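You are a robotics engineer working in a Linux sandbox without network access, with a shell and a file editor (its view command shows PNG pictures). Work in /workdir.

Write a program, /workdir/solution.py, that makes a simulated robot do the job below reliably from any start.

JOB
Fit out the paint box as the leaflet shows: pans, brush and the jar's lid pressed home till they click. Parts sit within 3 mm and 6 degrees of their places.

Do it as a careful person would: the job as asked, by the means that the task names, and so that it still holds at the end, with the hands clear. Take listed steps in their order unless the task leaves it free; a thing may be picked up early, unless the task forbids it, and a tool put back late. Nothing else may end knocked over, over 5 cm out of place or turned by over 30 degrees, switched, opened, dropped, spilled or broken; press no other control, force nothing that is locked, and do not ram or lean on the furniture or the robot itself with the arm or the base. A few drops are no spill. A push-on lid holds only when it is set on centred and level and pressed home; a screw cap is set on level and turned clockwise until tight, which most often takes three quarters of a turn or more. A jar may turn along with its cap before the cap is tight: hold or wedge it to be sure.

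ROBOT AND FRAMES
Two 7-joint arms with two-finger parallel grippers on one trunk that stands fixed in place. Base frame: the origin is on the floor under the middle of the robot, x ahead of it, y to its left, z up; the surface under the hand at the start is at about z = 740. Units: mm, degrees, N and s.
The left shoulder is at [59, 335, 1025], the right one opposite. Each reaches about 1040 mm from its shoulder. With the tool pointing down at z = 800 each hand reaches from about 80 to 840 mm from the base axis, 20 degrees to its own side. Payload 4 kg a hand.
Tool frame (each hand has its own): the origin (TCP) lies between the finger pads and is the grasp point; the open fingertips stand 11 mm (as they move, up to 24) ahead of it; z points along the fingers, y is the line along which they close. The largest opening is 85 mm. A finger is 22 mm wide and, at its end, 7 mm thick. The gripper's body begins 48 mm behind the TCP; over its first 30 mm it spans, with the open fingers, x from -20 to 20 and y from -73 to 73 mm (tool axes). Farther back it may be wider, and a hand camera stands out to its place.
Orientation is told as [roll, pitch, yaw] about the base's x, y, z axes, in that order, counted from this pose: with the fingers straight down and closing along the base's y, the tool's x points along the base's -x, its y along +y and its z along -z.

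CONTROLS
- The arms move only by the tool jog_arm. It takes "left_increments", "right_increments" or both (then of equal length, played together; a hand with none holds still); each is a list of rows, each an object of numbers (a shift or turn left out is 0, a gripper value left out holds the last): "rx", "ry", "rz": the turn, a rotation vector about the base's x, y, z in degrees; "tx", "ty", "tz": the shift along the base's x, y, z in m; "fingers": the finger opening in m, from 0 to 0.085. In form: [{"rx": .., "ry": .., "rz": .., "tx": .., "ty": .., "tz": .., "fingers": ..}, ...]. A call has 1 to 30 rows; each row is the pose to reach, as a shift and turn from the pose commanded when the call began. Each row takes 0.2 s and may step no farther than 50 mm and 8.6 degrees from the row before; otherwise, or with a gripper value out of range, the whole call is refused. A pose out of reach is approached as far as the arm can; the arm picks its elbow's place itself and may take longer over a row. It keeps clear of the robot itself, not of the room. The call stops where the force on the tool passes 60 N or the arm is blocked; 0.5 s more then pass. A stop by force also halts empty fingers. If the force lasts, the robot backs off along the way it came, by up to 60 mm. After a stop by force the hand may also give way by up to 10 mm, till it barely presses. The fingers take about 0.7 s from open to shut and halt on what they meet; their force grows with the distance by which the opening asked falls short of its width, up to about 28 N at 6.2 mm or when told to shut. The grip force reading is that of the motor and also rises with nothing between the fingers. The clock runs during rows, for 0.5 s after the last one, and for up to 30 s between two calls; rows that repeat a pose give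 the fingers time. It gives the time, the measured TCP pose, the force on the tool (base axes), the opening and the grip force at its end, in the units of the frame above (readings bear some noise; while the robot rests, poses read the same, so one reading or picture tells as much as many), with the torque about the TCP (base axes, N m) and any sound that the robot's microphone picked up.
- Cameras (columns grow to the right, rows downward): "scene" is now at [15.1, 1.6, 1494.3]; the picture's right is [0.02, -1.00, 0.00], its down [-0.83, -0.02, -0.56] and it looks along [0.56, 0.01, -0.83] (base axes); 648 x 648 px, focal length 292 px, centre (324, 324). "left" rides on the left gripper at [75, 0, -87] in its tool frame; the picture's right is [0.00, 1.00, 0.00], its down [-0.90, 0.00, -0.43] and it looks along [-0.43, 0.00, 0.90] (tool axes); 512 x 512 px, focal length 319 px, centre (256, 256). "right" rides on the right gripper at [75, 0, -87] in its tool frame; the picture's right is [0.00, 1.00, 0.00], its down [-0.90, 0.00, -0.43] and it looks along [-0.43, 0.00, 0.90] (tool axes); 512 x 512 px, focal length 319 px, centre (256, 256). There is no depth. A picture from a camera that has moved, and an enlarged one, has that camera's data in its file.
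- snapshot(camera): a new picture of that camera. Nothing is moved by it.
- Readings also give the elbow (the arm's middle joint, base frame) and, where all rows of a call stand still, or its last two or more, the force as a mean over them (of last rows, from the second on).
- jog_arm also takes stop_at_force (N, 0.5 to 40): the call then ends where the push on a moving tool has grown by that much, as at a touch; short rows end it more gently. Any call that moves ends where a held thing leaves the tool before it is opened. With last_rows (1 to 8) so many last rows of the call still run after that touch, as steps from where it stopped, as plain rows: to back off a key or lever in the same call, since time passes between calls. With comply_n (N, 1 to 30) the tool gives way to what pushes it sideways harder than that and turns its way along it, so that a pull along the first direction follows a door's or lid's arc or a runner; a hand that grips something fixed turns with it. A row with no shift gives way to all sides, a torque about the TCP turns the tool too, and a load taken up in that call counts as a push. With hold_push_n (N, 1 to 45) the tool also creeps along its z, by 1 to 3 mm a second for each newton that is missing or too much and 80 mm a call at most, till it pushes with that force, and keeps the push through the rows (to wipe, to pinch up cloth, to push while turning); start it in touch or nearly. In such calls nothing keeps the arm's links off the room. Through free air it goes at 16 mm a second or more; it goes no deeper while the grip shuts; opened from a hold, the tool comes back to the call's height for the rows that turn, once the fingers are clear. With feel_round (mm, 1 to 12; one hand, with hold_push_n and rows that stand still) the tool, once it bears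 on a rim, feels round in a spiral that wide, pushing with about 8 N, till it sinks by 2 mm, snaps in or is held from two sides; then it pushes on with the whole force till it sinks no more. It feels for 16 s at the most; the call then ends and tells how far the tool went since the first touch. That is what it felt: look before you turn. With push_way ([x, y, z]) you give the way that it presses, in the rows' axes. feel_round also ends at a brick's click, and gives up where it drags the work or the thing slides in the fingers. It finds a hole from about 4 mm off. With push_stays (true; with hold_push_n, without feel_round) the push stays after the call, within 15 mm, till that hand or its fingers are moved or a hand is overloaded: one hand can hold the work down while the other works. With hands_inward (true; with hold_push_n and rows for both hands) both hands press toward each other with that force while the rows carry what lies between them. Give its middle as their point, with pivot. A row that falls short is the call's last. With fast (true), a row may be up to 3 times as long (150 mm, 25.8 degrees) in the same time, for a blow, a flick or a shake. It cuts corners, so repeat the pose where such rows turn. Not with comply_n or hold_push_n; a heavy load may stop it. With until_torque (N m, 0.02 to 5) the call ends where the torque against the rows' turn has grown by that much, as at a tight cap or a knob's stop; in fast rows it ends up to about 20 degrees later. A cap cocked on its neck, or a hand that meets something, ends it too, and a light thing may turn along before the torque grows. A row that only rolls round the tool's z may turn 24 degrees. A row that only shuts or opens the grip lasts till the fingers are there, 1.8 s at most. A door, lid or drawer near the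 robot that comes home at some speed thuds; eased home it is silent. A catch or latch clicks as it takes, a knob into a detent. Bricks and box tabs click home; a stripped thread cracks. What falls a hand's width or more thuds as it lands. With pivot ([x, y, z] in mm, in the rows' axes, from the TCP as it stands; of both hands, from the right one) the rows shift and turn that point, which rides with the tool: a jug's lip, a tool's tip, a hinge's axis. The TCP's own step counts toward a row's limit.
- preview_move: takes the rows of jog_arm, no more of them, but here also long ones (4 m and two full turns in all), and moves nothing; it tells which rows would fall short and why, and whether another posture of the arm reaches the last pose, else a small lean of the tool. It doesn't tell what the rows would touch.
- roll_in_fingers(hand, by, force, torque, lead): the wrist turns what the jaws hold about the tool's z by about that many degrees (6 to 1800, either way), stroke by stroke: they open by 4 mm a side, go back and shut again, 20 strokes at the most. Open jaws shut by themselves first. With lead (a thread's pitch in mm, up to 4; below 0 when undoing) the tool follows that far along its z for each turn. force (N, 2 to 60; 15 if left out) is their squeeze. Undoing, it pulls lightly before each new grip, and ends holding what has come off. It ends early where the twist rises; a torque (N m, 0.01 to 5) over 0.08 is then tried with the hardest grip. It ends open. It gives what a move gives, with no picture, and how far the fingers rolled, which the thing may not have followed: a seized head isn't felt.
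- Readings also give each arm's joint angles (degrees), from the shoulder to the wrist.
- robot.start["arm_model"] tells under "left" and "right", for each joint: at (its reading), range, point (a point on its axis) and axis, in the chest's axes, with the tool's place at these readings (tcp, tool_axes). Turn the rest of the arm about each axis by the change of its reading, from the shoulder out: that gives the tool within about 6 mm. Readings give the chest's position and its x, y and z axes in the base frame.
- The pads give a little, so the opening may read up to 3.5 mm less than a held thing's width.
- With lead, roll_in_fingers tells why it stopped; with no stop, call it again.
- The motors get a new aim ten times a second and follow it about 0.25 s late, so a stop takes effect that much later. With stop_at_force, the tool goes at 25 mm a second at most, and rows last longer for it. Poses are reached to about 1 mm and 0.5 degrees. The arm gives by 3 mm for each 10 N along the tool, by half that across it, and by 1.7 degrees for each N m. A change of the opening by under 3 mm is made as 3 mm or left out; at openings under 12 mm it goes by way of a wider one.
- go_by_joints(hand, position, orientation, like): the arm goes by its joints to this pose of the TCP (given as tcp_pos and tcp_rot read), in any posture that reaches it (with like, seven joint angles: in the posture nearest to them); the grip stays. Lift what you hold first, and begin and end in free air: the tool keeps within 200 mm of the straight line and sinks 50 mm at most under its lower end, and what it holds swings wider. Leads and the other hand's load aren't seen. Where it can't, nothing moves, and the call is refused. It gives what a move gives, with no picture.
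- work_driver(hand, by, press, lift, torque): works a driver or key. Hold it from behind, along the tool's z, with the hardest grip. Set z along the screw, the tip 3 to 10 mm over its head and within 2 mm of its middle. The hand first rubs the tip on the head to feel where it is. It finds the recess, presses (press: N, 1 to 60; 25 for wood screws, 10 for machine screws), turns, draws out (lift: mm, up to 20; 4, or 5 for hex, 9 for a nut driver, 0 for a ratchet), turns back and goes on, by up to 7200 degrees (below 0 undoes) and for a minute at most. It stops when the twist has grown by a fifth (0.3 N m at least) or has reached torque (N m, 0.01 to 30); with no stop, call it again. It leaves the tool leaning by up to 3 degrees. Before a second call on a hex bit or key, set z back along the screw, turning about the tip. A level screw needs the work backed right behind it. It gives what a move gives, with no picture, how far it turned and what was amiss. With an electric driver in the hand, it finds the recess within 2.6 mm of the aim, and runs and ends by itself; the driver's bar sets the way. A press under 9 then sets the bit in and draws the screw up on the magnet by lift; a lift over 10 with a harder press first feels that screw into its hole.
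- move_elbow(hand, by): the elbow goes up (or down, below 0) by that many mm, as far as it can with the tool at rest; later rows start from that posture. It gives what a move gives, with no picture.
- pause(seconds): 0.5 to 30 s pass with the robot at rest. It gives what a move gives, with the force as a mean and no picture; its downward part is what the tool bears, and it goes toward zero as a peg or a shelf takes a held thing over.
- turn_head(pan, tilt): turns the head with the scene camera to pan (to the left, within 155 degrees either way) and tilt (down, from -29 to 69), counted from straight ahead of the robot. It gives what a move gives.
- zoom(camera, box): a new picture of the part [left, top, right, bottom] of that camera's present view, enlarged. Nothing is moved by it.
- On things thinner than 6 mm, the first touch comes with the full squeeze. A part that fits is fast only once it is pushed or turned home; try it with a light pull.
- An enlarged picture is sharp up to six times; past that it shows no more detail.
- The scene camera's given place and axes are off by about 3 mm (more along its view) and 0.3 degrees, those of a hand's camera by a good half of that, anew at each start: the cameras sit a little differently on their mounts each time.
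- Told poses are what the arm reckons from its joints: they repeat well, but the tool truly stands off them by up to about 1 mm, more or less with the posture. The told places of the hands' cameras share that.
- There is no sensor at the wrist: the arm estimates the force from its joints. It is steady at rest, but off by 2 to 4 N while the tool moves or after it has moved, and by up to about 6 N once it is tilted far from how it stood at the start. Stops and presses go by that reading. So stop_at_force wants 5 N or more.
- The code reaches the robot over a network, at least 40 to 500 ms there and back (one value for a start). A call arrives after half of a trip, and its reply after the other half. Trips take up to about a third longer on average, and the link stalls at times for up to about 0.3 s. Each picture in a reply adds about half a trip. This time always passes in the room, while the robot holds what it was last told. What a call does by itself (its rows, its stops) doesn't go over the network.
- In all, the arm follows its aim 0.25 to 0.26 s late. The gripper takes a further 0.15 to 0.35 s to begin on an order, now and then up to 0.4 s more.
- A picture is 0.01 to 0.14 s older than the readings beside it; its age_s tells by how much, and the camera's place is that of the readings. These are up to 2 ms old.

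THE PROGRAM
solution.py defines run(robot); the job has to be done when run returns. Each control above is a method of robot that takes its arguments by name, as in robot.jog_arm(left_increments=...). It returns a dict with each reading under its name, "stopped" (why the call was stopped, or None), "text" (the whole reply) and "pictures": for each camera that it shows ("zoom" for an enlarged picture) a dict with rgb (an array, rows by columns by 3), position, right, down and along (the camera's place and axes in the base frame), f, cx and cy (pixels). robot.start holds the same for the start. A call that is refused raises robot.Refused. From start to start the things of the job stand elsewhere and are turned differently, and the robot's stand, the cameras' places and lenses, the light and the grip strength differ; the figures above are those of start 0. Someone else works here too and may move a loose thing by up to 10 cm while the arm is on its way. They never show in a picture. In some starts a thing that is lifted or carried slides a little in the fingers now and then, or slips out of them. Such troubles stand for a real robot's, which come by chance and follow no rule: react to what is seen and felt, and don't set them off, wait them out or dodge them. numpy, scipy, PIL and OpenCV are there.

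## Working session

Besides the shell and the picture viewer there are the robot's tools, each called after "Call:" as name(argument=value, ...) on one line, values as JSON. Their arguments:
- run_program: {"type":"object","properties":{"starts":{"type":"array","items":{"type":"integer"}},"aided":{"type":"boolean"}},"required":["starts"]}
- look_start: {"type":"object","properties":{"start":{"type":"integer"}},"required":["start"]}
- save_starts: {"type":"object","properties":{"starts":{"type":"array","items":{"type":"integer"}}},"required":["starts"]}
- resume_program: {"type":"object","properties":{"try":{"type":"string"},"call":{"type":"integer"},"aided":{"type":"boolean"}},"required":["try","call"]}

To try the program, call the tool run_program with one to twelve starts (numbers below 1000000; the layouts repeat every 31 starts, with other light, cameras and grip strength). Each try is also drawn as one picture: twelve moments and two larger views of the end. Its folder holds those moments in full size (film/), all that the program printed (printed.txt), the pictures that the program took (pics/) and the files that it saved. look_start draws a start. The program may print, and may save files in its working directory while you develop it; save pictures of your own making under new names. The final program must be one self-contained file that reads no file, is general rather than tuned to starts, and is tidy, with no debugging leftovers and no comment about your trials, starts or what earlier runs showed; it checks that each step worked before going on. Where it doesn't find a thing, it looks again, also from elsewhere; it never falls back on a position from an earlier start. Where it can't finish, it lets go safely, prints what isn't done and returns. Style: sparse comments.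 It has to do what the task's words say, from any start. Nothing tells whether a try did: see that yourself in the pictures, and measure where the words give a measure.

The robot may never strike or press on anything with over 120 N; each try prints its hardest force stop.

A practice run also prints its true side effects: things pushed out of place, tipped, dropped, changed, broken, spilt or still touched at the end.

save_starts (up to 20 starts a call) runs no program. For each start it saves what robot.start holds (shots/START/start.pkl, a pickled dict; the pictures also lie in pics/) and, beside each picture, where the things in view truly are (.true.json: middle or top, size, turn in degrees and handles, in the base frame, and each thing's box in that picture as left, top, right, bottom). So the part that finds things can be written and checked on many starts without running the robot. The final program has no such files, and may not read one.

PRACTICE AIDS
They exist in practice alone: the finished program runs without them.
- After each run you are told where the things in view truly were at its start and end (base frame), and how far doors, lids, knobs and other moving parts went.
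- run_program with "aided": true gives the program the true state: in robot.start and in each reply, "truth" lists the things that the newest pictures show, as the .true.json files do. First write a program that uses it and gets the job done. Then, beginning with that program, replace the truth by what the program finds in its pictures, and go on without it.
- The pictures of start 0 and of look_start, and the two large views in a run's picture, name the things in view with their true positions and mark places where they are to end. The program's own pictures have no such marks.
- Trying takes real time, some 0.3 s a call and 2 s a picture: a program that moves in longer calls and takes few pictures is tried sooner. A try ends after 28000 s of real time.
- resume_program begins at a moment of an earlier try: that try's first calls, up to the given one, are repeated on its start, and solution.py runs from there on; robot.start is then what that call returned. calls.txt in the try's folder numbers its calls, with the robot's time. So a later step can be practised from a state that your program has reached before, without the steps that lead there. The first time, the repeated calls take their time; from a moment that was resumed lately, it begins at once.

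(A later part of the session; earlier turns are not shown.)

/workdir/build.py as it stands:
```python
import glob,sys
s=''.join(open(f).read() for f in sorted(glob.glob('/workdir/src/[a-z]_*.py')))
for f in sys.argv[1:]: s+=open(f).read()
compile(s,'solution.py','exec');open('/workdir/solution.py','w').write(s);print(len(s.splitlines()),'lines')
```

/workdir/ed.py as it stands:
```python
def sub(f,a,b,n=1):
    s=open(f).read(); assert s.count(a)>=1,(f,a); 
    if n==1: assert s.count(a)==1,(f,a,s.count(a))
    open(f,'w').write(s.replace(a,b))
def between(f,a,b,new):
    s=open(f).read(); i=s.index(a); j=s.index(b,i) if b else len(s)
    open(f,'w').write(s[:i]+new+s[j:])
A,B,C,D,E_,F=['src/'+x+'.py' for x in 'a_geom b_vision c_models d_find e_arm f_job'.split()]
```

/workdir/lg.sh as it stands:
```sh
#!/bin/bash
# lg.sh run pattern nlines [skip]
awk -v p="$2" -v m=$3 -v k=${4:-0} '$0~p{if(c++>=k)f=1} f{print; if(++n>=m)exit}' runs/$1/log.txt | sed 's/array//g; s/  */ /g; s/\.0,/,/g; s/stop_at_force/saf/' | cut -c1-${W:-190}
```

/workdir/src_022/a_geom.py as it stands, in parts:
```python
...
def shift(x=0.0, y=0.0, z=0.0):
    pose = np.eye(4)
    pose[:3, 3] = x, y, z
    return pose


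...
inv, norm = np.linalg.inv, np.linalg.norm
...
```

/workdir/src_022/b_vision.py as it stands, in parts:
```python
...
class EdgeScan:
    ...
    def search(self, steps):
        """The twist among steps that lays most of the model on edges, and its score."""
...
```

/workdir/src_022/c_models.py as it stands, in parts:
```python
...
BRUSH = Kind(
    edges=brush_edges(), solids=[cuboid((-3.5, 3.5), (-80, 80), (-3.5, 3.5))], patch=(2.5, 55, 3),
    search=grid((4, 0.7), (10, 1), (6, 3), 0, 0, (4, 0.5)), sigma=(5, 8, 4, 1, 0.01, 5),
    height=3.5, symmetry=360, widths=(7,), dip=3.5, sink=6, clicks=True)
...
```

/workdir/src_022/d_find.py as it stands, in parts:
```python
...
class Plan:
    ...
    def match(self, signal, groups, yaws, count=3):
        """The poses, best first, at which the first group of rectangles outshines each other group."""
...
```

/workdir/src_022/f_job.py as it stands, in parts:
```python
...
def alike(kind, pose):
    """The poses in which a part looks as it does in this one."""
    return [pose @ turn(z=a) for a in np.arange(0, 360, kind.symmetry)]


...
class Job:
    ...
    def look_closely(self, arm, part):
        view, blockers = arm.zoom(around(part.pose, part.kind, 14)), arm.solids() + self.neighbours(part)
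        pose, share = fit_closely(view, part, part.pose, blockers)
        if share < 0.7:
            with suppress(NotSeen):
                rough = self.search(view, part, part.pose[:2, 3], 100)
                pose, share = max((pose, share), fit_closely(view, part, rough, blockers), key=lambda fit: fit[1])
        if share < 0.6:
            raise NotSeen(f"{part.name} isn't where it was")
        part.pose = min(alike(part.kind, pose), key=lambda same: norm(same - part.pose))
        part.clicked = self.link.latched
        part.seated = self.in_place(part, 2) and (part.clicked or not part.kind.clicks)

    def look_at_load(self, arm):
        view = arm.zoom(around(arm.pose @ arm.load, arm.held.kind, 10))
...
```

View /workdir/v/ends.png

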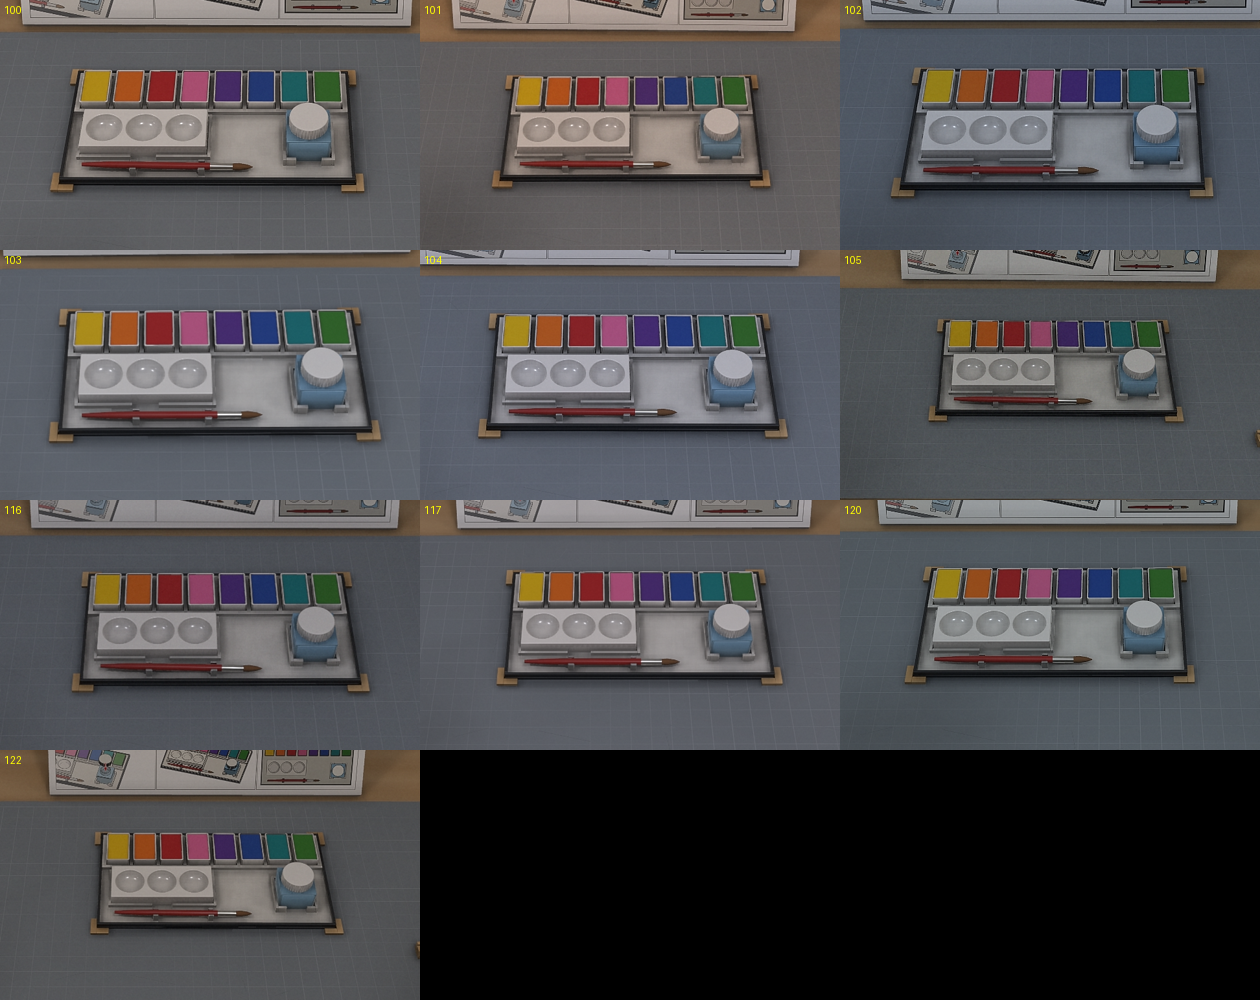

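View /workdir/v/leaf.png

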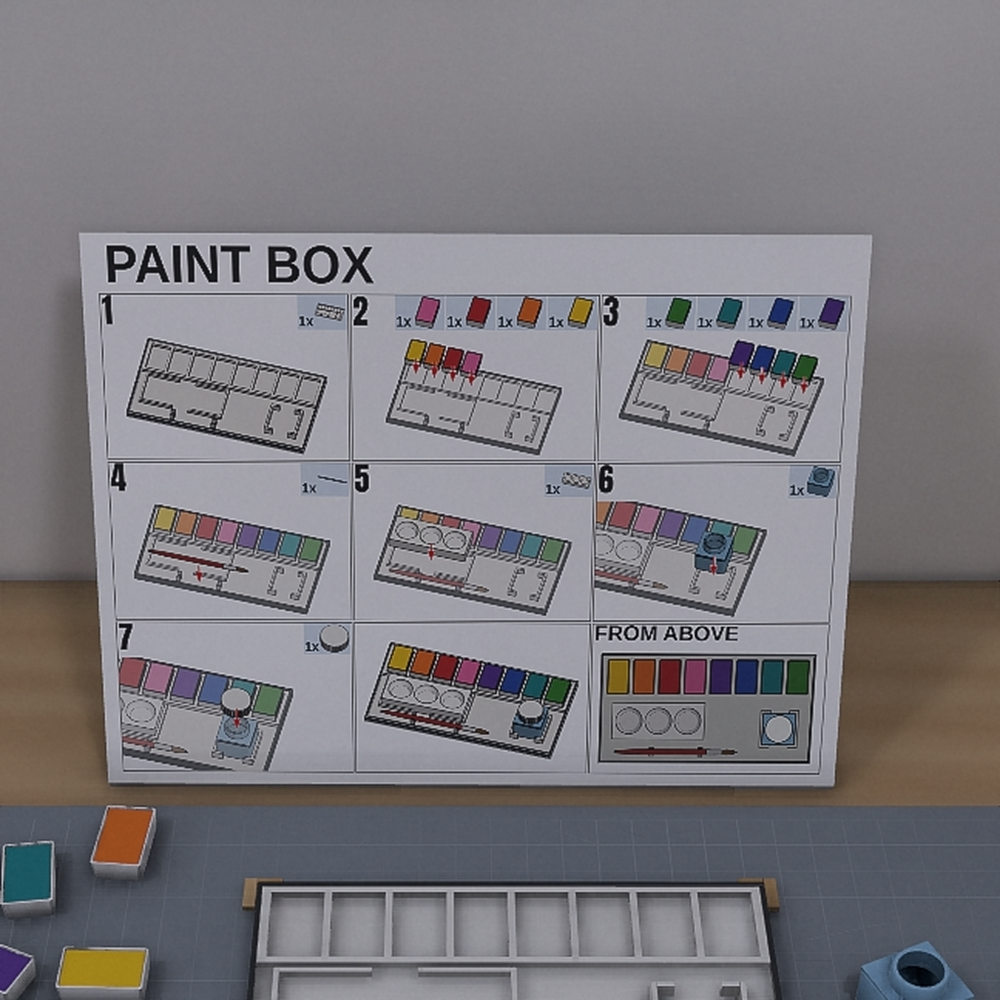

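```bash
cd /workdir; W=150 ./lg.sh 021_start58 'DROP brush' 95 | grep -v "snapshot\|zoom"
```

```text
DROP brush [-61.44 4.84 35.35]
 #180 t326 r n11 [587.5, 98.3, 802.2] [-0.3, 0, -89.9] F [-0.2, 0.1, -0.1] op 20.9 
 insert !! test drop
recover []
 #181 t327 r n2 [587.3, 98, 847.4] [-0.3, 0, -89.8] F [-0.7, 0.2, -1.5] op 20.9 
approach ['brush']
 #182 t328 r n2 [588.2, 98.6, 911.7] [-0.2, 0.1, -89.9] F [-0.2, 2.3, 1.4] op 20.9 
 find_part brush [586.54 88.42 755.12 -0.35 0.01 -0.1 ] s0.31 1.5s
 plan None 5.2s
 #184 t336 r n3 [587, 88.1, 830.2] [0.1, -0.2, -90.3] F [-1.5, 0.8, -0.6] op 84.7 
 fit_closely brush [586.49 88.94 756.58 -0.53 0.01 0.03] q0.82 truth [586, 89, 757.0] y-90.0 t15 err [ 0.49 -0.06 -0.42] 2.5s
 plan left lean 0.0 tcp [ -0. -48. 22.77] w7 op13 yaw 90 spot [514.92 0.44 -0.2 ] 4.6s
 #186 t348 r n18 [419.5, -500.2, 949.8] [0.4, 0.1, -89.8] F [-0.8, 0.8, 1.6] op 84.7 
 #187 t352 l n15 [586.8, 42.5, 825.8] [-0.1, 0.6, 90.2] F [-0.1, 0.4, -1.6] op 13.7 
 fit_closely brush [584.96 90.7 754.46 -0.5 0.01 0.4 ] q0.84 truth [586, 89, 757.0] y-90.0 t15 err [-1.04 1.7 -2.54] 2.3s
 plan None 4.0s
drag ['left', 'brush']
 way_out [-12. 0. 0.] 0.1s
 fingertips_on ('left', ([584.96, 90.7 , 782.44, 0. , 0. , 90.4 ])) 0.0s
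 #189 t361 l n2 [584.7, 90.4, 802.9] [-0.1, 0.1, 90.2] F [-1, -0.4, -0.7] op 0.0 
 #190 t365 l n22 {'saf': 5} [585.2, 90, 783.0] [-0.1, 0.1, 90.2] F [-0.6, 1, -1.1] op 0.0 the force on the tool ch 
 #191 t367 l n5 {'hold_push_n': 6, 'push_way': [0, 0, -1]} [566.4, 89.6, 778.0] [-0.1, -0.2, 90.3] F [3.2, 1.6, 2.3] op 0.0 
 #192 t368 l n2 [564.5, 89.7, 821.5] [0.2, -0.2, 90.3] F [-1.2, 0.4, -1.2] op 0.0 
 #193 t369 l n1 [564.9, 89.9, 821.0] [0.2, -0.2, 90.3] F [-0.3, 0.8, -1.2] op 60.5 
approach ['brush']
 #194 t370 l n2 [573, 91.2, 884.7] [-0.1, 0, 90.3] F [-1.3, 0.5, -2.4] op 60.5 
 find_part brush [584.35 89.88 755.42 0.89 -0.03 0.25] s0.29 1.4s
 plan None 4.0s
 #196 t378 l n2 [584.6, 89.5, 830.8] [-0.1, -0.1, 90.3] F [-0.4, 0.2, -1.5] op 85.2 
 fit_closely brush [584.15 91.15 745.94 8.29 0. 0.04] q0.81 truth [585, 89, 757.0] y-90.0 t45 err [ -0.85 2.15 -11.06] 2.7s
 plan None 6.9s
drag ['left', 'brush']
 way_out [-40. 0. 0.] 4.5s
 fingertips_on ('left', ([584.15, 91.15, 773.92, 0. , 0. , 90.04])) 0.0s
 #198 t390 l n1 [583.7, 90.8, 795.3] [0.2, 0.2, 90.4] F [-1.6, 1, -0.8] op 0.0 
 #199 t393 l n23 {'saf': 5} [584.6, 91.2, 783.0] [0.1, 0.2, 89.9] F [-0.2, 1, -0.1] op 0.0 the force on the tool ch 
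 #200 t396 l n12 {'hold_push_n': 6, 'push_way': [0, 0, -1]} [542.1, 91.3, 768.4] [-0.9, 0.2, 89.9] F [5.7, 1.6, 6.3] op 0.0 
 #201 t397 l n2 [535.4, 91.3, 807.4] [0, 0.2, 89.9] F [-0.2, 1.8, -2.8] op 0.0 
 #202 t399 l n1 [535.6, 91.5, 807.8] [0, 0.2, 89.9] F [-0.1, 1.6, -3.0] op 59.5 
approach ['brush']
 #203 t400 l n2 [544.3, 91.2, 875.8] [-0.1, -0.2, 89.9] F [-0.3, 0.4, -1.9] op 59.5 
 find_part brush [585.16 89.83 755.45 0.98 -0.03 0.31] s0.30 1.0s
 plan None 6.3s
 #205 t407 l n2 [585.3, 89.4, 829.9] [0.2, 0.2, 89.9] F [0.3, 0.2, -1.8] op 85.2 
 fit_closely brush [584.6 90.94 746.27 8.33 0. 0.06] q0.78 truth [586, 89, 757.0] y-90.0 t45 err [ -1.4 1.94 -10.73] 2.9s
 plan None 7.2s
drag ['left', 'brush']
 way_out [-40. 0. 0.] 5.0s
 fingertips_on ('left', ([584.6 , 90.94, 774.25, 0. , 0. , 90.06])) 0.0s
 #207 t420 l n1 [584.4, 91, 796.2] [0, -0.4, 90.3] F [-0.3, 0.6, -1.3] op 0.0 
 #208 t423 l n23 {'saf': 5} [585.1, 91.2, 783.1] [0, 0.1, 90.3] F [-0.2, 2.1, -0.8] op 0.0 the force on the tool ch 
 #209 t426 l n12 {'hold_push_n': 6, 'push_way': [0, 0, -1]} [543.2, 90.9, 768.6] [-1, 0.2, 90.4] F [5.5, 2, 6.0] op 0.0 
 #210 t427 l n2 [536, 91.3, 807.2] [0, 0.1, 90.3] F [1, 0.4, -1.3] op 0.0 
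 #211 t429 l n1 [536.3, 91.2, 808.4] [0, 0.1, 90.3] F [-1.3, 2.1, -1.7] op 60.5 
approach ['brush']
 #212 t430 l n2 [544.5, 90.8, 876.2] [-0.3, -0.2, 89.8] F [0.5, 1.8, -1.1] op 60.5 
 find_part brush [585.35 90.1 755.4 0.99 0.04 0.35] s0.30 0.8s
 plan None 5.0s
 #214 t437 l n2 [585.8, 90.4, 830.2] [0.1, 0.3, 89.8] F [-0.5, 0.7, -1.6] op 85.2 
 fit_closely brush [584.77 91.13 746.47 8.34 0.08 0.05] q0.78 truth [586, 89, 757.0] y-90.0 t45 err [ -1.23 2.13 -10.53] 2.8s
 plan None 4.9s
drag ['left', 'brush']
 way_out [-40. 0. 0.] 3.8s
 fingertips_on ('left', ([584.77, 91.13, 774.45, 0. , 0. , 90.05])) 0.0s
 #216 t449 l n1 [584.6, 90.7, 796.7] [0.1, -0.1, 90.1] F [-0.8, 1.5, -1.7] op 0.0 
 #217 t452 l n23 {'saf': 5} [585.4, 90.5, 782.9] [0.2, -0.1, 90.1] F [-0.6, 1.5, -1.7] op 0.0 the force on the tool ch 
 #218 t455 l n12 {'hold_push_n': 6, 'push_way': [0, 0, -1]} [542.8, 91.6, 768.3] [-0.8, 0, 90.2] F [6.8, 1.8, 6.3] op 0.0 
 #219 t456 l n2 [536.6, 91.6, 808.2] [0.1, -0.1, 90.1] F [-0.7, 2.8, -1.6] op 0.0 
 #220 t458 l n1 [536.6, 91.3, 807.8] [0.1, -0.1, 90.1] F [-0.5, 2.2, -1.7] op 60.7 
approach ['brush']
 #221 t459 l n2 [544.8, 90.9, 877.0] [0.1, 0, 90.1] F [0.1, -0.4, -1.4] op 60.5 
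 find_part brush [584.79 89.94 755.51 1.02 0. 0.38] s0.31 0.7s
 plan None 3.7s
 #223 t464 l n2 [585.3, 89.2, 829.6] [0.1, 0, 90.0] F [-0.7, -0.4, -1.6] op 85.2 
 fit_closely brush [584.6 90.06 755.64 1.68 0. 0.27] q0.80 truth [585, 89, 757.0] y-90.0 t75 err [-0.4 1.06 -1.36] 4.3s
 plan left lean 12.0 tcp [ 0. 50.61 24.52] w7 op13 yaw 90 spot [514.92 0.44 -0.2 ] 7.4s
 #225 t472 l n2 [584, 130.4, 825.7] [-0.1, -13.8, 90.4] F [0.2, 1.2, -1.6] op 13.7 
 fit_closely brush [584.23 89.51 754.85 2.12 0.01 0.2 ] q0.89 truth [585, 89, 757.0] y-90.0 t75 err [-0.77 0.51 -2.15] 0.2s
 plan None 5.3s
drag ['left', 'brush']
 way_out [-12. 0. 0.] 0.1s
 fingertips_on ('left', ([584.23, 89.51, 782.83, 0. , 0. , 90.2 ])) 0.0s
 #227 t478 l n2 [584.6, 89.3, 804.1] [0, 0.2, 90.4] F [-0.4, 1.8, -0.7] op 0.0 
```

```bash
cd /workdir; python3 - <<'E'
import glob,re
for f in sorted(glob.glob('runs/0*/log.txt')):
    L=open(f).read().split('\n')
    for i,l in enumerate(L):
        if 'slipped out' in l and '!!' in l and not L[i-1].strip().endswith('fingers'):
            # previous take
            j=i
            while j>0 and not L[j].startswith('take'): j-=1
            jogs=[x for x in L[j:i] if re.match(r'\s+#\d+ t',x)]
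            def pos(x):
                m=re.search(r't(\d+) (.) n(\d+).*?\[([-\d., ]+)\] \[',x); return int(m[1]),int(m[3]),[round(float(v)) for v in m[4].split(',')]
            try:
                grip=[x for x in jogs if ' n1 ' in x][-1]
            except: grip=jogs[0]
            nxt=next((x for x in L[i:] if 'fit_closely' in x or 'find_part' in x),'')
            m=re.search(r'\[\s*([-\d.]+)\s+([-\d.]+)\s+([-\d.]+)',nxt)
            k=jogs.index(grip)
            print(f.split('/')[1], L[j][5:20], 'grip',pos(grip)[::2], 'ncalls',len(jogs)-k-1,'stop',pos(jogs[-1]), 'land',[round(float(v)) for v in m.groups()] if m else None)
E
```

```text
014_start7 ['pan 6'] grip (277, [657, 459, 773]) ncalls 1 stop (279, 15, [695, 244, 807]) land None
016_start0 ['brush'] grip (461, [537, -350, 780]) ncalls 1 stop (464, 11, [586, -51, 801]) land [553, -80, 755]
016_start7 ['pan 6'] grip (256, [656, 459, 773]) ncalls 1 stop (258, 16, [662, 423, 808]) land [654, 451, 759]
019_start10 ['pan 5'] grip (266, [662, 307, 777]) ncalls 1 stop (269, 13, [674, 100, 804]) land None
019_start10 ['pan 7'] grip (358, [790, 214, 778]) ncalls 2 stop (365, 9, [547, 23, 816]) land [535, 52, 759]
019_start10 ['pan 8'] grip (423, [607, 382, 769]) ncalls 1 stop (427, 14, [514, 0, 803]) land [533, 76, 759]
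019_start16 ['pan 7'] grip (235, [772, 409, 776]) ncalls 1 stop (237, 20, [750, 299, 805]) land [764, 372, 759]
019_start8 ['pan 8'] grip (346, [466, 263, 776]) ncalls 1 stop (348, 15, [500, 206, 804]) land [465, 251, 759]
021_start58 ['pan 4', ''] grip (167, [684, 76, 803]) ncalls 0 stop (167, 1, [684, 76, 803]) land [680, 79, 760]
021_start58 ['mixing dish', grip (665, [628, 88, 784]) ncalls 1 stop (667, 3, [628, 121, 804]) land None
021_start60 ['pan 5', ''] grip (217, [552, 218, 778]) ncalls 1 stop (220, 17, [626, 40, 805]) land [601, 104, 759]
```

```bash
cd /workdir; python3 - <<'E'
from ed import *
sub(F, """        part.pose = min(alike(part.kind, pose), key=lambda same: norm(same - part.pose))
        part.clicked""", """        part.pose = min(alike(part.kind, pose), key=lambda same: norm(same - part.pose))
        miss = self.miss(part, pose)
        if part.kind is BRUSH and abs(miss[0]) < 3 and 2.5 < abs(miss[1]) < 45 and miss[2] < 0 and abs(miss[5]) < 3:
            part.pose = self.box @ part.home @ shift(y=miss[1])  # its clips tell its height better than a picture
        part.clicked""")
E
python3 build.py dbg.py
```

```text
1440 lines
```

Call:
run_program(starts=[106,107,108,109,110,111,112,113,114,115,118,119])

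```text
start 106: the program ran to its end; ended at 594 s after 310 calls; force stops 0; side effects: none; picture: runs/023_start106/film.png
truly, at the start (base frame, mm): mixing dish middle [697.0, -466.0, 754.0], turned 79.0 degrees; water jar middle [632.0, -327.0, 765.0], turned -63.0 degrees; paint pan middle [612.0, 60.0, 753.0], turned -113.0 degrees; paint pan middle [756.0, 4.0, 753.0], turned 39.0 degrees; paint pan middle [484.0, 137.0, 753.0], turned 154.0 degrees; paint pan middle [782.0, 114.0, 753.0], turned 160.0 degrees; paint pan middle [471.0, 242.0, 753.0], turned 170.0 degrees; paint pan middle [468.0, -44.0, 753.0], turned 111.0 degrees; paint pan middle [752.0, 242.0, 753.0], turned 66.0 degrees; paint pan middle [688.0, 226.0, 753.0], turned -3.0 degrees; jar lid middle [624.0, -474.0, 752.0], turned -94.0 degrees; travel brush middle [537.0, -400.0, 758.0], turned -90.0 degrees; paint parts board middle [623.0, -140.0, 749.0], turned -90.0 degrees; paint box middle [643.0, -140.0, 753.0], turned -90.0 degrees; teal stitched napkin middle [586.0, 452.0, 741.0], its own corners [[718.0, 330.0, 741.0], [709.0, 574.0, 742.0], [463.0, 568.0, 741.0], [471.0, 324.0, 743.0]], 100% lying open; paint box leaflet middle [902.0, -141.0, 873.0], turned -90.0 degrees
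truly, at the end (base frame, mm): mixing dish middle [628.0, -78.0, 758.0], turned 90.0 degrees; water jar middle [618.0, -234.0, 769.0], turned -90.0 degrees; paint pan middle [686.0, -24.0, 757.0], turned -90.0 degrees; paint pan middle [686.0, -57.0, 757.0], turned 90.0 degrees; paint pan middle [686.0, -90.0, 757.0], turned 90.0 degrees; paint pan middle [686.0, -123.0, 757.0], turned 90.0 degrees; paint pan middle [686.0, -156.0, 757.0], turned 90.0 degrees; paint pan middle [686.0, -189.0, 757.0], turned 90.0 degrees; paint pan middle [686.0, -222.0, 757.0], turned 90.0 degrees; paint pan middle [686.0, -255.0, 757.0], turned -90.0 degrees; jar lid middle [618.0, -234.0, 787.0], turned 26.0 degrees; travel brush middle [587.0, -102.0, 758.0], turned -90.0 degrees; teal stitched napkin middle [586.0, 452.0, 741.0], its own corners [[718.0, 330.0, 741.0], [709.0, 574.0, 742.0], [463.0, 568.0, 741.0], [471.0, 324.0, 743.0]], 100% lying open
pan 8: the part slipped out of the fingers
The paint box is fitted out.
calls 310 t 594.0

start 107: the program ran to its end; ended at 460 s after 247 calls; force stops 0; side effects: none; picture: runs/023_start107/film.png
truly, at the start (base frame, mm): mixing dish middle [730.0, -367.0, 754.0], turned 129.0 degrees; water jar middle [628.0, -255.0, 765.0], turned -80.0 degrees; paint pan middle [646.0, 156.0, 753.0], turned -80.0 degrees; paint pan middle [756.0, 71.0, 753.0], turned 32.0 degrees; paint pan middle [465.0, 150.0, 753.0], turned -54.0 degrees; paint pan middle [741.0, 354.0, 751.0], turned 63.0 degrees; paint pan middle [560.0, 234.0, 753.0], turned 118.0 degrees; paint pan middle [657.0, 247.0, 753.0], turned -57.0 degrees; paint pan middle [776.0, 266.0, 753.0], turned -88.0 degrees; paint pan middle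 [638.0, 354.0, 751.0], turned -176.0 degrees; jar lid middle [592.0, -361.0, 752.0], turned -162.0 degrees; travel brush middle [537.0, -300.0, 758.0], turned -90.0 degrees; paint parts board middle [623.0, -40.0, 749.0], turned -90.0 degrees; paint box middle [643.0, -40.0, 753.0], turned -90.0 degrees; teal stitched napkin middle [586.0, 552.0, 741.0], its own corners [[718.0, 430.0, 741.0], [709.0, 674.0, 742.0], [463.0, 668.0, 741.0], [471.0, 424.0, 743.0]], 100% lying open
truly, at the end (base frame, mm): mixing dish middle [628.0, 21.0, 758.0], turned 90.0 degrees; water jar middle [618.0, -135.0, 769.0], turned 0.0 degrees; paint pan middle [686.0, 75.0, 757.0], turned -90.0 degrees; paint pan middle [686.0, 42.0, 757.0], turned 90.0 degrees; paint pan middle [686.0, 9.0, 757.0], turned -90.0 degrees; paint pan middle [686.0, -24.0, 757.0], turned 90.0 degrees; paint pan middle [686.0, -57.0, 757.0], turned 90.0 degrees; paint pan middle [686.0, -90.0, 757.0], turned -90.0 degrees; paint pan middle [686.0, -123.0, 757.0], turned -90.0 degrees; paint pan middle [686.0, -156.0, 757.0], turned 90.0 degrees; jar lid middle [618.0, -135.0, 787.0], turned 169.0 degrees; travel brush middle [587.0, -2.0, 758.0], turned -90.0 degrees; teal stitched napkin middle [586.0, 552.0, 741.0], its own corners [[718.0, 430.0, 741.0], [709.0, 674.0, 742.0], [463.0, 668.0, 741.0], [471.0, 424.0, 743.0]], 100% lying open
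The paint box is fitted out.
calls 247 t 459.1

start 108: the program ran to its end; ended at 432 s after 246 calls; force stops 0; side effects: none; picture: runs/023_start108/film.png
truly, at the start (base frame, mm): mixing dish middle [769.0, -296.0, 754.0], turned 101.0 degrees; water jar middle [730.0, -134.0, 765.0], turned -98.0 degrees; paint pan middle [751.0, 155.0, 753.0], turned 165.0 degrees; paint pan middle [707.0, 267.0, 753.0], turned 30.0 degrees; paint pan middle [492.0, 307.0, 753.0], turned -24.0 degrees; paint pan middle [794.0, 322.0, 751.0], turned -103.0 degrees; paint pan middle [508.0, 392.0, 753.0], turned -157.0 degrees; paint pan middle [531.0, 119.0, 753.0], turned -22.0 degrees; paint pan middle [764.0, 456.0, 751.0], turned 12.0 degrees; paint pan middle [555.0, 265.0, 753.0], turned 30.0 degrees; jar lid middle [661.0, -313.0, 752.0], turned -148.0 degrees; travel brush middle [537.0, -200.0, 758.0], turned -90.0 degrees; paint parts board middle [623.0, 60.0, 749.0], turned -90.0 degrees; paint box middle [643.0, 60.0, 753.0], turned -90.0 degrees; paint box leaflet middle [893.0, 60.0, 873.0], turned -90.0 degrees
truly, at the end (base frame, mm): mixing dish middle [628.0, 121.0, 758.0], turned 90.0 degrees; water jar middle [617.0, -35.0, 769.0], turned 0.0 degrees; paint pan middle [686.0, 175.0, 757.0], turned 90.0 degrees; paint pan middle [686.0, 142.0, 757.0], turned -90.0 degrees; paint pan middle [686.0, 109.0, 757.0], turned -90.0 degrees; paint pan middle [686.0, 76.0, 757.0], turned 90.0 degrees; paint pan middle [686.0, 43.0, 757.0], turned 90.0 degrees; paint pan middle [686.0, 10.0, 757.0], turned -90.0 degrees; paint pan middle [686.0, -23.0, 757.0], turned -90.0 degrees; paint pan middle [686.0, -56.0, 757.0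], turned 90.0 degrees; jar lid middle [617.0, -35.0, 787.0], turned -178.0 degrees; travel brush middle [587.0, 98.0, 758.0], turned -90.0 degrees; teal stitched napkin middle [586.0, 652.0, 741.0], its own corners [[718.0, 530.0, 741.0], [709.0, 774.0, 742.0], [463.0, 768.0, 741.0], [471.0, 524.0, 743.0]], 100% lying open
The paint box is fitted out.
calls 246 t 431.7

start 109: the program ran to its end; ended at 424 s after 238 calls; force stops 0; side effects: none; picture: runs/023_start109/film.png
truly, at the start (base frame, mm): mixing dish middle [727.0, -277.0, 754.0], turned -178.0 degrees; water jar middle [622.0, -137.0, 765.0], turned -161.0 degrees; paint pan middle [628.0, 261.0, 753.0], turned -96.0 degrees; paint pan middle [693.0, 258.0, 753.0], turned -120.0 degrees; paint pan middle [600.0, 456.0, 751.0], turned -16.0 degrees; paint pan middle [749.0, 348.0, 753.0], turned 2.0 degrees; paint pan middle [522.0, 107.0, 753.0], turned 163.0 degrees; paint pan middle [495.0, 257.0, 753.0], turned 112.0 degrees; paint pan middle [774.0, 410.0, 753.0], turned -159.0 degrees; paint pan middle [601.0, 373.0, 753.0], turned 6.0 degrees; jar lid middle [587.0, -296.0, 752.0], turned 157.0 degrees; travel brush middle [537.0, -200.0, 758.0], turned -90.0 degrees; paint parts board middle [623.0, 60.0, 749.0], turned -90.0 degrees; paint box middle [643.0, 60.0, 753.0], turned -90.0 degrees; teal stitched napkin middle [586.0, 652.0, 741.0], its own corners [[718.0, 531.0, 741.0], [709.0, 775.0, 742.0], [462.0, 768.0, 741.0], [471.0, 524.0, 743.0]], 100% lying open; paint box leaflet middle [893.0, 60.0, 873.0], turned -90.0 degrees
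truly, at the end (base frame, mm): mixing dish middle [629.0, 122.0, 758.0], turned -90.0 degrees; water jar middle [619.0, -35.0, 769.0], turned -90.0 degrees; paint pan middle [686.0, 175.0, 757.0], turned -90.0 degrees; paint pan middle [686.0, 142.0, 757.0], turned -90.0 degrees; paint pan middle [686.0, 109.0, 757.0], turned -90.0 degrees; paint pan middle [686.0, 76.0, 757.0], turned -90.0 degrees; paint pan middle [686.0, 43.0, 757.0], turned 90.0 degrees; paint pan middle [686.0, 10.0, 757.0], turned 90.0 degrees; paint pan middle [686.0, -23.0, 757.0], turned 90.0 degrees; paint pan middle [686.0, -56.0, 757.0], turned -90.0 degrees; jar lid middle [619.0, -35.0, 787.0], turned 126.0 degrees; travel brush middle [587.0, 97.0, 758.0], turned -90.0 degrees; teal stitched napkin middle [586.0, 652.0, 741.0], its own corners [[718.0, 531.0, 741.0], [709.0, 775.0, 742.0], [462.0, 768.0, 741.0], [471.0, 524.0, 743.0]], 100% lying open
pan 7: the fingers met something above pan 7
The paint box is fitted out.
calls 238 t 423.8

start 110: the program ran to its end; ended at 388 s after 230 calls; force stops 0; side effects: none; picture: runs/023_start110/film.png
truly, at the start (base frame, mm): mixing dish middle [754.0, -259.0, 754.0], turned -134.0 degrees; water jar middle [651.0, -118.0, 765.0], turned -71.0 degrees; paint pan middle [742.0, 242.0, 753.0], turned 127.0 degrees; paint pan middle [755.0, 105.0, 753.0], turned 173.0 degrees; paint pan middle [497.0, 281.0, 753.0], turned -84.0 degrees; paint pan middle [793.0, 385.0, 751.0], turned -7.0 degrees; paint pan middle [495.0, 490.0, 747.0], turned 10.0 degrees; paint pan middle [495.0, 56.0, 753.0], turned -9.0 degrees; paint pan middle [739.0, 317.0, 753.0], turned 93.0 degrees; paint pan middle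 [601.0, 353.0, 753.0], turned 110.0 degrees; jar lid middle [578.0, -280.0, 752.0], turned 156.0 degrees; travel brush middle [537.0, -200.0, 758.0], turned -90.0 degrees; paint parts board middle [623.0, 60.0, 749.0], turned -90.0 degrees; paint box middle [643.0, 60.0, 753.0], turned -90.0 degrees; teal stitched napkin middle [586.0, 652.0, 741.0], its own corners [[718.0, 530.0, 741.0], [709.0, 774.0, 742.0], [463.0, 768.0, 741.0], [471.0, 524.0, 743.0]], 100% lying open
truly, at the end (base frame, mm): mixing dish middle [627.0, 121.0, 758.0], turned -90.0 degrees; water jar middle [617.0, -35.0, 769.0], turned 0.0 degrees; paint pan middle [685.0, 175.0, 757.0], turned 90.0 degrees; paint pan middle [685.0, 142.0, 757.0], turned 91.0 degrees; paint pan middle [685.0, 109.0, 757.0], turned -90.0 degrees; paint pan middle [685.0, 76.0, 757.0], turned -90.0 degrees; paint pan middle [685.0, 43.0, 757.0], turned -90.0 degrees; paint pan middle [685.0, 10.0, 757.0], turned -90.0 degrees; paint pan middle [685.0, -23.0, 757.0], turned 90.0 degrees; paint pan middle [686.0, -56.0, 757.0], turned 90.0 degrees; jar lid middle [617.0, -35.0, 787.0], turned 127.0 degrees; travel brush middle [586.0, 97.0, 758.0], turned -90.0 degrees; teal stitched napkin middle [586.0, 652.0, 741.0], its own corners [[718.0, 530.0, 741.0], [709.0, 774.0, 742.0], [463.0, 768.0, 741.0], [471.0, 524.0, 743.0]], 100% lying open
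The paint box is fitted out.
calls 230 t 387.8

start 111: the program ran to its end; ended at 467 s after 260 calls; force stops 0; side effects: none; picture: runs/023_start111/film.png
truly, at the start (base frame, mm): mixing dish middle [775.0, -273.0, 754.0], turned 96.0 degrees; water jar middle [617.0, -132.0, 765.0], turned 144.0 degrees; paint pan middle [628.0, 261.0, 753.0], turned -96.0 degrees; paint pan middle [738.0, 245.0, 753.0], turned -146.0 degrees; paint pan middle [672.0, 453.0, 751.0], turned -169.0 degrees; paint pan middle [789.0, 433.0, 752.0], turned 33.0 degrees; paint pan middle [539.0, 454.0, 750.0], turned 102.0 degrees; paint pan middle [550.0, 261.0, 753.0], turned 8.0 degrees; paint pan middle [791.0, 332.0, 752.0], turned 52.0 degrees; paint pan middle [477.0, 173.0, 753.0], turned 175.0 degrees; jar lid middle [666.0, -311.0, 752.0], turned 157.0 degrees; travel brush middle [537.0, -200.0, 758.0], turned -90.0 degrees; paint parts board middle [623.0, 60.0, 749.0], turned -90.0 degrees; paint box middle [643.0, 60.0, 753.0], turned -90.0 degrees; teal stitched napkin middle [586.0, 652.0, 741.0], its own corners [[718.0, 530.0, 741.0], [709.0, 774.0, 742.0], [463.0, 768.0, 741.0], [471.0, 524.0, 743.0]], 100% lying open; paint box leaflet middle [901.0, 42.0, 873.0], turned -90.0 degrees
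truly, at the end (base frame, mm): mixing dish middle [627.0, 122.0, 758.0], turned 90.0 degrees; water jar middle [618.0, -34.0, 769.0], turned 90.0 degrees; paint pan middle [685.0, 176.0, 757.0], turned -90.0 degrees; paint pan middle [685.0, 143.0, 757.0], turned 90.0 degrees; paint pan middle [686.0, 110.0, 757.0], turned 90.0 degrees; paint pan middle [686.0, 77.0, 757.0], turned -90.0 degrees; paint pan middle [686.0, 44.0, 757.0], turned 90.0 degrees; paint pan middle [686.0, 11.0, 757.0], turned -90.0 degrees; paint pan middle [686.0, -22.0, 757.0], turned -90.0 degrees; paint pan middle [686.0, -55.0, 757.0], turned 90.0 degrees; jar lid middle [618.0, -34.0, 787.0], turned 125.0 degrees; travel brush middle [587.0, 98.0, 758.0], turned -90.0 degrees; teal stitched napkin middle [586.0, 652.0, 741.0], its own corners [[718.0, 530.0, 741.0], [709.0, 774.0, 742.0], [463.0, 768.0, 741.0], [471.0, 524.0, 743.0]], 100% lying open
pan 1: the part slipped out of the fingers
pan 7: pan 7 isn't between the fingers as it should be
The paint box is fitted out.
calls 260 t 466.7

start 112: the program ran to its end; ended at 444 s after 255 calls; force stops 0; side effects: none; picture: runs/023_start112/film.png
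truly, at the start (base frame, mm): mixing dish middle [764.0, -276.0, 754.0], turned -90.0 degrees; water jar middle [629.0, -115.0, 765.0], turned 10.0 degrees; paint pan middle [657.0, 255.0, 753.0], turned -78.0 degrees; paint pan middle [756.0, 222.0, 753.0], turned -47.0 degrees; paint pan middle [699.0, 329.0, 753.0], turned 93.0 degrees; paint pan middle [722.0, 432.0, 753.0], turned -103.0 degrees; paint pan middle [483.0, 414.0, 753.0], turned -8.0 degrees; paint pan middle [576.0, 252.0, 753.0], turned 85.0 degrees; paint pan middle [799.0, 309.0, 751.0], turned 80.0 degrees; paint pan middle [465.0, 217.0, 753.0], turned -101.0 degrees; jar lid middle [611.0, -310.0, 752.0], turned 166.0 degrees; travel brush middle [537.0, -200.0, 758.0], turned -90.0 degrees; paint parts board middle [623.0, 60.0, 749.0], turned -90.0 degrees; paint box middle [643.0, 60.0, 753.0], turned -90.0 degrees; paint box leaflet middle [902.0, 27.0, 873.0], turned -90.0 degrees
truly, at the end (base frame, mm): mixing dish middle [627.0, 121.0, 758.0], turned -90.0 degrees; water jar middle [617.0, -35.0, 769.0], turned 0.0 degrees; paint pan middle [685.0, 175.0, 757.0], turned -90.0 degrees; paint pan middle [685.0, 142.0, 757.0], turned -90.0 degrees; paint pan middle [685.0, 109.0, 757.0], turned 90.0 degrees; paint pan middle [685.0, 76.0, 757.0], turned -90.0 degrees; paint pan middle [685.0, 43.0, 757.0], turned -90.0 degrees; paint pan middle [685.0, 10.0, 757.0], turned 90.0 degrees; paint pan middle [685.0, -23.0, 757.0], turned -90.0 degrees; paint pan middle [685.0, -56.0, 757.0], turned -90.0 degrees; jar lid middle [617.0, -35.0, 787.0], turned 136.0 degrees; travel brush middle [586.0, 98.0, 758.0], turned -91.0 degrees; teal stitched napkin middle [586.0, 652.0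, 741.0], its own corners [[718.0, 530.0, 741.0], [709.0, 774.0, 742.0], [463.0, 768.0, 741.0], [471.0, 524.0, 743.0]], 100% lying open
The paint box is fitted out.
calls 255 t 443.8

start 113: the program ran to its end; ended at 460 s after 229 calls; force stops 0; side effects: none; picture: runs/023_start113/film.png
truly, at the start (base frame, mm): mixing dish middle [743.0, -307.0, 754.0], turned 167.0 degrees; water jar middle [752.0, -184.0, 765.0], turned 95.0 degrees; paint pan middle [753.0, 9.0, 753.0], turned -51.0 degrees; paint pan middle [759.0, 138.0, 753.0], turned 18.0 degrees; paint pan middle [494.0, 203.0, 753.0], turned -56.0 degrees; paint pan middle [789.0, 228.0, 752.0], turned -162.0 degrees; paint pan middle [626.0, 319.0, 753.0], turned 157.0 degrees; paint pan middle [704.0, 349.0, 751.0], turned -92.0 degrees; paint pan middle [718.0, 223.0, 753.0], turned -83.0 degrees; paint pan middle [533.0, 96.0, 753.0], turned -77.0 degrees; jar lid middle [686.0, -381.0, 752.0], turned -179.0 degrees; travel brush middle [537.0, -300.0, 758.0], turned -90.0 degrees; paint parts board middle [623.0, -40.0, 749.0], turned -90.0 degrees; paint box middle [643.0, -40.0, 753.0], turned -90.0 degrees; paint box leaflet middle [893.0, -40.0, 873.0], turned -90.0 degrees
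truly, at the end (base frame, mm): mixing dish middle [628.0, 21.0, 758.0], turned -90.0 degrees; water jar middle [618.0, -136.0, 769.0], turned -180.0 degrees; paint pan middle [686.0, 75.0, 757.0], turned -90.0 degrees; paint pan middle [686.0, 42.0, 757.0], turned -90.0 degrees; paint pan middle [686.0, 9.0, 757.0], turned -90.0 degrees; paint pan middle [686.0, -24.0, 757.0], turned 90.0 degrees; paint pan middle [686.0, -57.0, 757.0], turned 90.0 degrees; paint pan middle [686.0, -90.0, 757.0], turned -90.0 degrees; paint pan middle [686.0, -123.0, 757.0], turned -90.0 degrees; paint pan middle [686.0, -156.0, 757.0], turned -90.0 degrees; jar lid middle [618.0, -136.0, 787.0], turned 151.0 degrees; travel brush middle [587.0, -2.0, 758.0], turned -90.0 degrees; teal stitched napkin middle [586.0, 552.0, 741.0], its own corners [[718.0, 431.0, 741.0], [709.0, 675.0, 742.0], [462.0, 668.0, 741.0], [471.0, 424.0, 743.0]], 100% lying open
The paint box is fitted out.
calls 229 t 459.0

start 114: the program ran to its end; ended at 1534 s after 574 calls; force stops 0; side effects: none; picture: runs/023_start114/film.png
truly, at the start (base frame, mm): mixing dish middle [797.0, -250.0, 752.0], turned 76.0 degrees; water jar middle [614.0, -119.0, 765.0], turned -12.0 degrees; paint pan middle [634.0, 245.0, 753.0], turned 42.0 degrees; paint pan middle [765.0, 167.0, 753.0], turned -168.0 degrees; paint pan middle [524.0, 169.0, 753.0], turned -42.0 degrees; paint pan middle [791.0, 352.0, 752.0], turned -101.0 degrees; paint pan middle [502.0, 233.0, 753.0], turned 121.0 degrees; paint pan middle [486.0, 452.0, 751.0], turned 110.0 degrees; paint pan middle [768.0, 434.0, 753.0], turned 55.0 degrees; paint pan middle [541.0, 365.0, 753.0], turned 83.0 degrees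; jar lid middle [644.0, -302.0, 752.0], turned -97.0 degrees; travel brush middle [537.0, -200.0, 758.0], turned -90.0 degrees; paint parts board middle [623.0, 60.0, 749.0], turned -90.0 degrees; paint box middle [643.0, 60.0, 753.0], turned -90.0 degrees; teal stitched napkin middle [586.0, 652.0, 741.0], its own corners [[718.0, 530.0, 741.0], [709.0, 774.0, 742.0], [463.0, 768.0, 741.0], [471.0, 524.0, 743.0]], 100% lying open; paint box leaflet middle [893.0, 60.0, 873.0], turned -90.0 degrees
truly, at the end (base frame, mm): mixing dish middle [797.0, -250.0, 752.0], turned 76.0 degrees; water jar middle [614.0, -119.0, 765.0], turned -12.0 degrees; paint pan middle [685.0, 175.0, 757.0], turned 90.0 degrees; paint pan middle [685.0, 142.0, 757.0], turned 90.0 degrees; paint pan middle [685.0, 109.0, 757.0], turned -90.0 degrees; paint pan middle [699.0, 240.0, 760.0], turned 175.0 degrees; paint pan middle [502.0, 233.0, 753.0], turned 121.0 degrees; paint pan middle [486.0, 452.0, 751.0], turned 110.0 degrees; paint pan middle [768.0, 434.0, 753.0], turned 55.0 degrees; paint pan middle [541.0, 365.0, 753.0], turned 83.0 degrees; jar lid middle [644.0, -302.0, 752.0], turned -97.0 degrees; travel brush middle [537.0, -200.0, 758.0], turned -90.0 degrees; teal stitched napkin middle [586.0, 652.0, 741.0], its own corners [[718.0, 530.0, 741.0], [709.0, 774.0, 742.0], [463.0, 768.0, 741.0], [471.0, 524.0, 743.0]], 100% lying open
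pan 1: pan 1 isn't between the fingers as it should be
pan 4: the part slipped out of the fingers
pan 4: pan 4 isn't found
pan 4: pan 4 isn't found
pan 4: pan 4 isn't found
pan 4: pan 4 isn't found
pan 4: pan 4 isn't found
pan 4 can't be fitted
pan 4: pan 4 isn't found
pan 4: pan 4 isn't found
pan 4: pan 4 isn't found
pan 4: pan 4 isn't found
pan 4: pan 4 isn't found
pan 4: pan 4 isn't found
pan 4 can't be fitted
pan 4: pan 4 isn't found
pan 4: pan 4 isn't found
pan 4: pan 4 isn't found
pan 4: pan 4 isn't found
pan 4: pan 4 isn't found
pan 4: pan 4 isn't found
pan 4 can't be fitted
Not done: pan 4, pan 5, pan 6, pan 7, pan 8, brush, mixing dish, jar, lid
calls 574 t 1534.2

start 115: the program ran to its end; ended at 462 s after 274 calls; force stops 0; side effects: none; picture: runs/023_start115/film.png
truly, at the start (base frame, mm): mixing dish middle [645.0, -370.0, 754.0], turned -3.0 degrees; water jar middle [758.0, -126.0, 765.0], turned -2.0 degrees; paint pan middle [742.0, 97.0, 753.0], turned -79.0 degrees; paint pan middle [756.0, -23.0, 753.0], turned 103.0 degrees; paint pan middle [504.0, 183.0, 753.0], turned 121.0 degrees; paint pan middle [769.0, 248.0, 753.0], turned 14.0 degrees; paint pan middle [556.0, 282.0, 753.0], turned 90.0 degrees; paint pan middle [677.0, 335.0, 747.0], turned 143.0 degrees; paint pan middle [739.0, 179.0, 753.0], turned 31.0 degrees; paint pan middle [505.0, -7.0, 753.0], turned 71.0 degrees; jar lid middle [702.0, -447.0, 752.0], turned -7.0 degrees; travel brush middle [537.0, -350.0, 758.0], turned -90.0 degrees; paint parts board middle [623.0, -90.0, 749.0], turned -90.0 degrees; paint box middle [643.0, -90.0, 753.0], turned -90.0 degrees
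truly, at the end (base frame, mm): mixing dish middle [628.0, -28.0, 758.0], turned 90.0 degrees; water jar middle [618.0, -185.0, 769.0], turned 90.0 degrees; paint pan middle [686.0, 25.0, 757.0], turned -90.0 degrees; paint pan middle [686.0, -8.0, 757.0], turned 90.0 degrees; paint pan middle [686.0, -41.0, 757.0], turned 90.0 degrees; paint pan middle [686.0, -74.0, 757.0], turned -90.0 degrees; paint pan middle [686.0, -107.0, 757.0], turned 90.0 degrees; paint pan middle [686.0, -140.0, 757.0], turned 90.0 degrees; paint pan middle [686.0, -173.0, 757.0], turned -90.0 degrees; paint pan middle [686.0, -206.0, 757.0], turned 90.0 degrees; jar lid middle [618.0, -185.0, 787.0], turned 69.0 degrees; travel brush middle [587.0, -52.0, 758.0], turned -90.0 degrees; teal stitched napkin middle [586.0, 502.0, 741.0], its own corners [[718.0, 381.0, 741.0], [709.0, 625.0, 742.0], [462.0, 618.0, 741.0], [471.0, 374.0, 743.0]], 100% lying open
The paint box is fitted out.
calls 274 t 462.0

start 118: the program ran to its end; ended at 492 s after 280 calls; force stops 0; side effects: none; picture: runs/023_start118/film.png
truly, at the start (base frame, mm): mixing dish middle [768.0, -245.0, 754.0], turned -94.0 degrees; water jar middle [659.0, -205.0, 765.0], turned -138.0 degrees; paint pan middle [674.0, 198.0, 753.0], turned 47.0 degrees; paint pan middle [768.0, 211.0, 753.0], turned -96.0 degrees; paint pan middle [537.0, 329.0, 753.0], turned -50.0 degrees; paint pan middle [773.0, 360.0, 753.0], turned 137.0 degrees; paint pan middle [533.0, 444.0, 747.0], turned 79.0 degrees; paint pan middle [690.0, 422.0, 747.0], turned 168.0 degrees; paint pan middle [849.0, 342.0, 750.0], turned 11.0 degrees; paint pan middle [541.0, 392.0, 753.0], turned 115.0 degrees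; jar lid middle [695.0, -317.0, 752.0], turned -43.0 degrees; travel brush middle [587.0, -250.0, 758.0], turned -90.0 degrees; teal stitched napkin middle [636.0, 602.0, 741.0], its own corners [[768.0, 481.0, 741.0], [759.0, 725.0, 742.0], [512.0, 718.0, 741.0], [521.0, 475.0, 743.0]], 100% lying open; paint parts board middle [673.0, 10.0, 749.0], turned -90.0 degrees; paint box middle [693.0, 10.0, 753.0], turned -90.0 degrees
truly, at the end (base frame, mm): mixing dish middle [678.0, 72.0, 758.0], turned -90.0 degrees; water jar middle [668.0, -85.0, 769.0], turned -90.0 degrees; paint pan middle [736.0, 126.0, 757.0], turned 90.0 degrees; paint pan middle [736.0, 93.0, 757.0], turned -90.0 degrees; paint pan middle [736.0, 60.0, 757.0], turned -90.0 degrees; paint pan middle [736.0, 27.0, 757.0], turned 90.0 degrees; paint pan middle [736.0, -6.0, 757.0], turned 90.0 degrees; paint pan middle [736.0, -39.0, 757.0], turned 90.0 degrees; paint pan middle [736.0, -72.0, 757.0], turned -91.0 degrees; paint pan middle [736.0, -105.0, 757.0], turned 90.0 degrees; jar lid middle [668.0, -85.0, 787.0], turned -76.0 degrees; travel brush middle [637.0, 48.0, 758.0], turned -90.0 degrees; teal stitched napkin middle [636.0, 602.0, 741.0], its own corners [[768.0, 481.0, 741.0], [759.0, 725.0, 742.0], [512.0, 718.0, 741.0], [521.0, 475.0, 743.0]], 100% lying open
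The paint box is fitted out.
calls 280 t 491.6

start 119: the program ran to its end; ended at 618 s after 291 calls; force stops 0; side effects: none; picture: runs/023_start119/film.png
truly, at the start (base frame, mm): mixing dish middle [735.0, -297.0, 754.0], turned 12.0 degrees; water jar middle [688.0, -175.0, 765.0], turned -86.0 degrees; paint pan middle [702.0, 222.0, 753.0], turned 70.0 degrees; paint pan middle [803.0, 139.0, 753.0], turned -76.0 degrees; paint pan middle [580.0, 125.0, 753.0], turned 160.0 degrees; paint pan middle [814.0, 404.0, 751.0], turned 50.0 degrees; paint pan middle [564.0, 276.0, 753.0], turned 126.0 degrees; paint pan middle [536.0, 376.0, 753.0], turned 13.0 degrees; paint pan middle [768.0, 273.0, 753.0], turned -83.0 degrees; paint pan middle [660.0, 347.0, 753.0], turned 99.0 degrees; jar lid middle [697.0, -384.0, 750.0], turned -168.0 degrees; travel brush middle [587.0, -250.0, 758.0], turned -90.0 degrees; paint parts board middle [673.0, 10.0, 749.0], turned -90.0 degrees; paint box middle [693.0, 10.0, 753.0], turned -90.0 degrees
truly, at the end (base frame, mm): mixing dish middle [678.0, 72.0, 758.0], turned 90.0 degrees; water jar middle [668.0, -84.0, 769.0], turned 0.0 degrees; paint pan middle [736.0, 126.0, 757.0], turned 90.0 degrees; paint pan middle [736.0, 93.0, 757.0], turned -90.0 degrees; paint pan middle [736.0, 60.0, 757.0], turned 90.0 degrees; paint pan middle [736.0, 27.0, 757.0], turned -90.0 degrees; paint pan middle [735.0, -6.0, 757.0], turned 90.0 degrees; paint pan middle [735.0, -39.0, 757.0], turned -90.0 degrees; paint pan middle [735.0, -72.0, 757.0], turned -90.0 degrees; paint pan middle [735.0, -105.0, 757.0], turned 90.0 degrees; jar lid middle [668.0, -84.0, 787.0], turned -153.0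 degrees; travel brush middle [637.0, 48.0, 758.0], turned -90.0 degrees; teal stitched napkin middle [636.0, 602.0, 741.0], its own corners [[768.0, 480.0, 741.0], [759.0, 724.0, 742.0], [513.0, 718.0, 741.0], [521.0, 474.0, 743.0]], 100% lying open
lid: the part slipped out of the fingers
The paint box is fitted out.
calls 291 t 616.9
```

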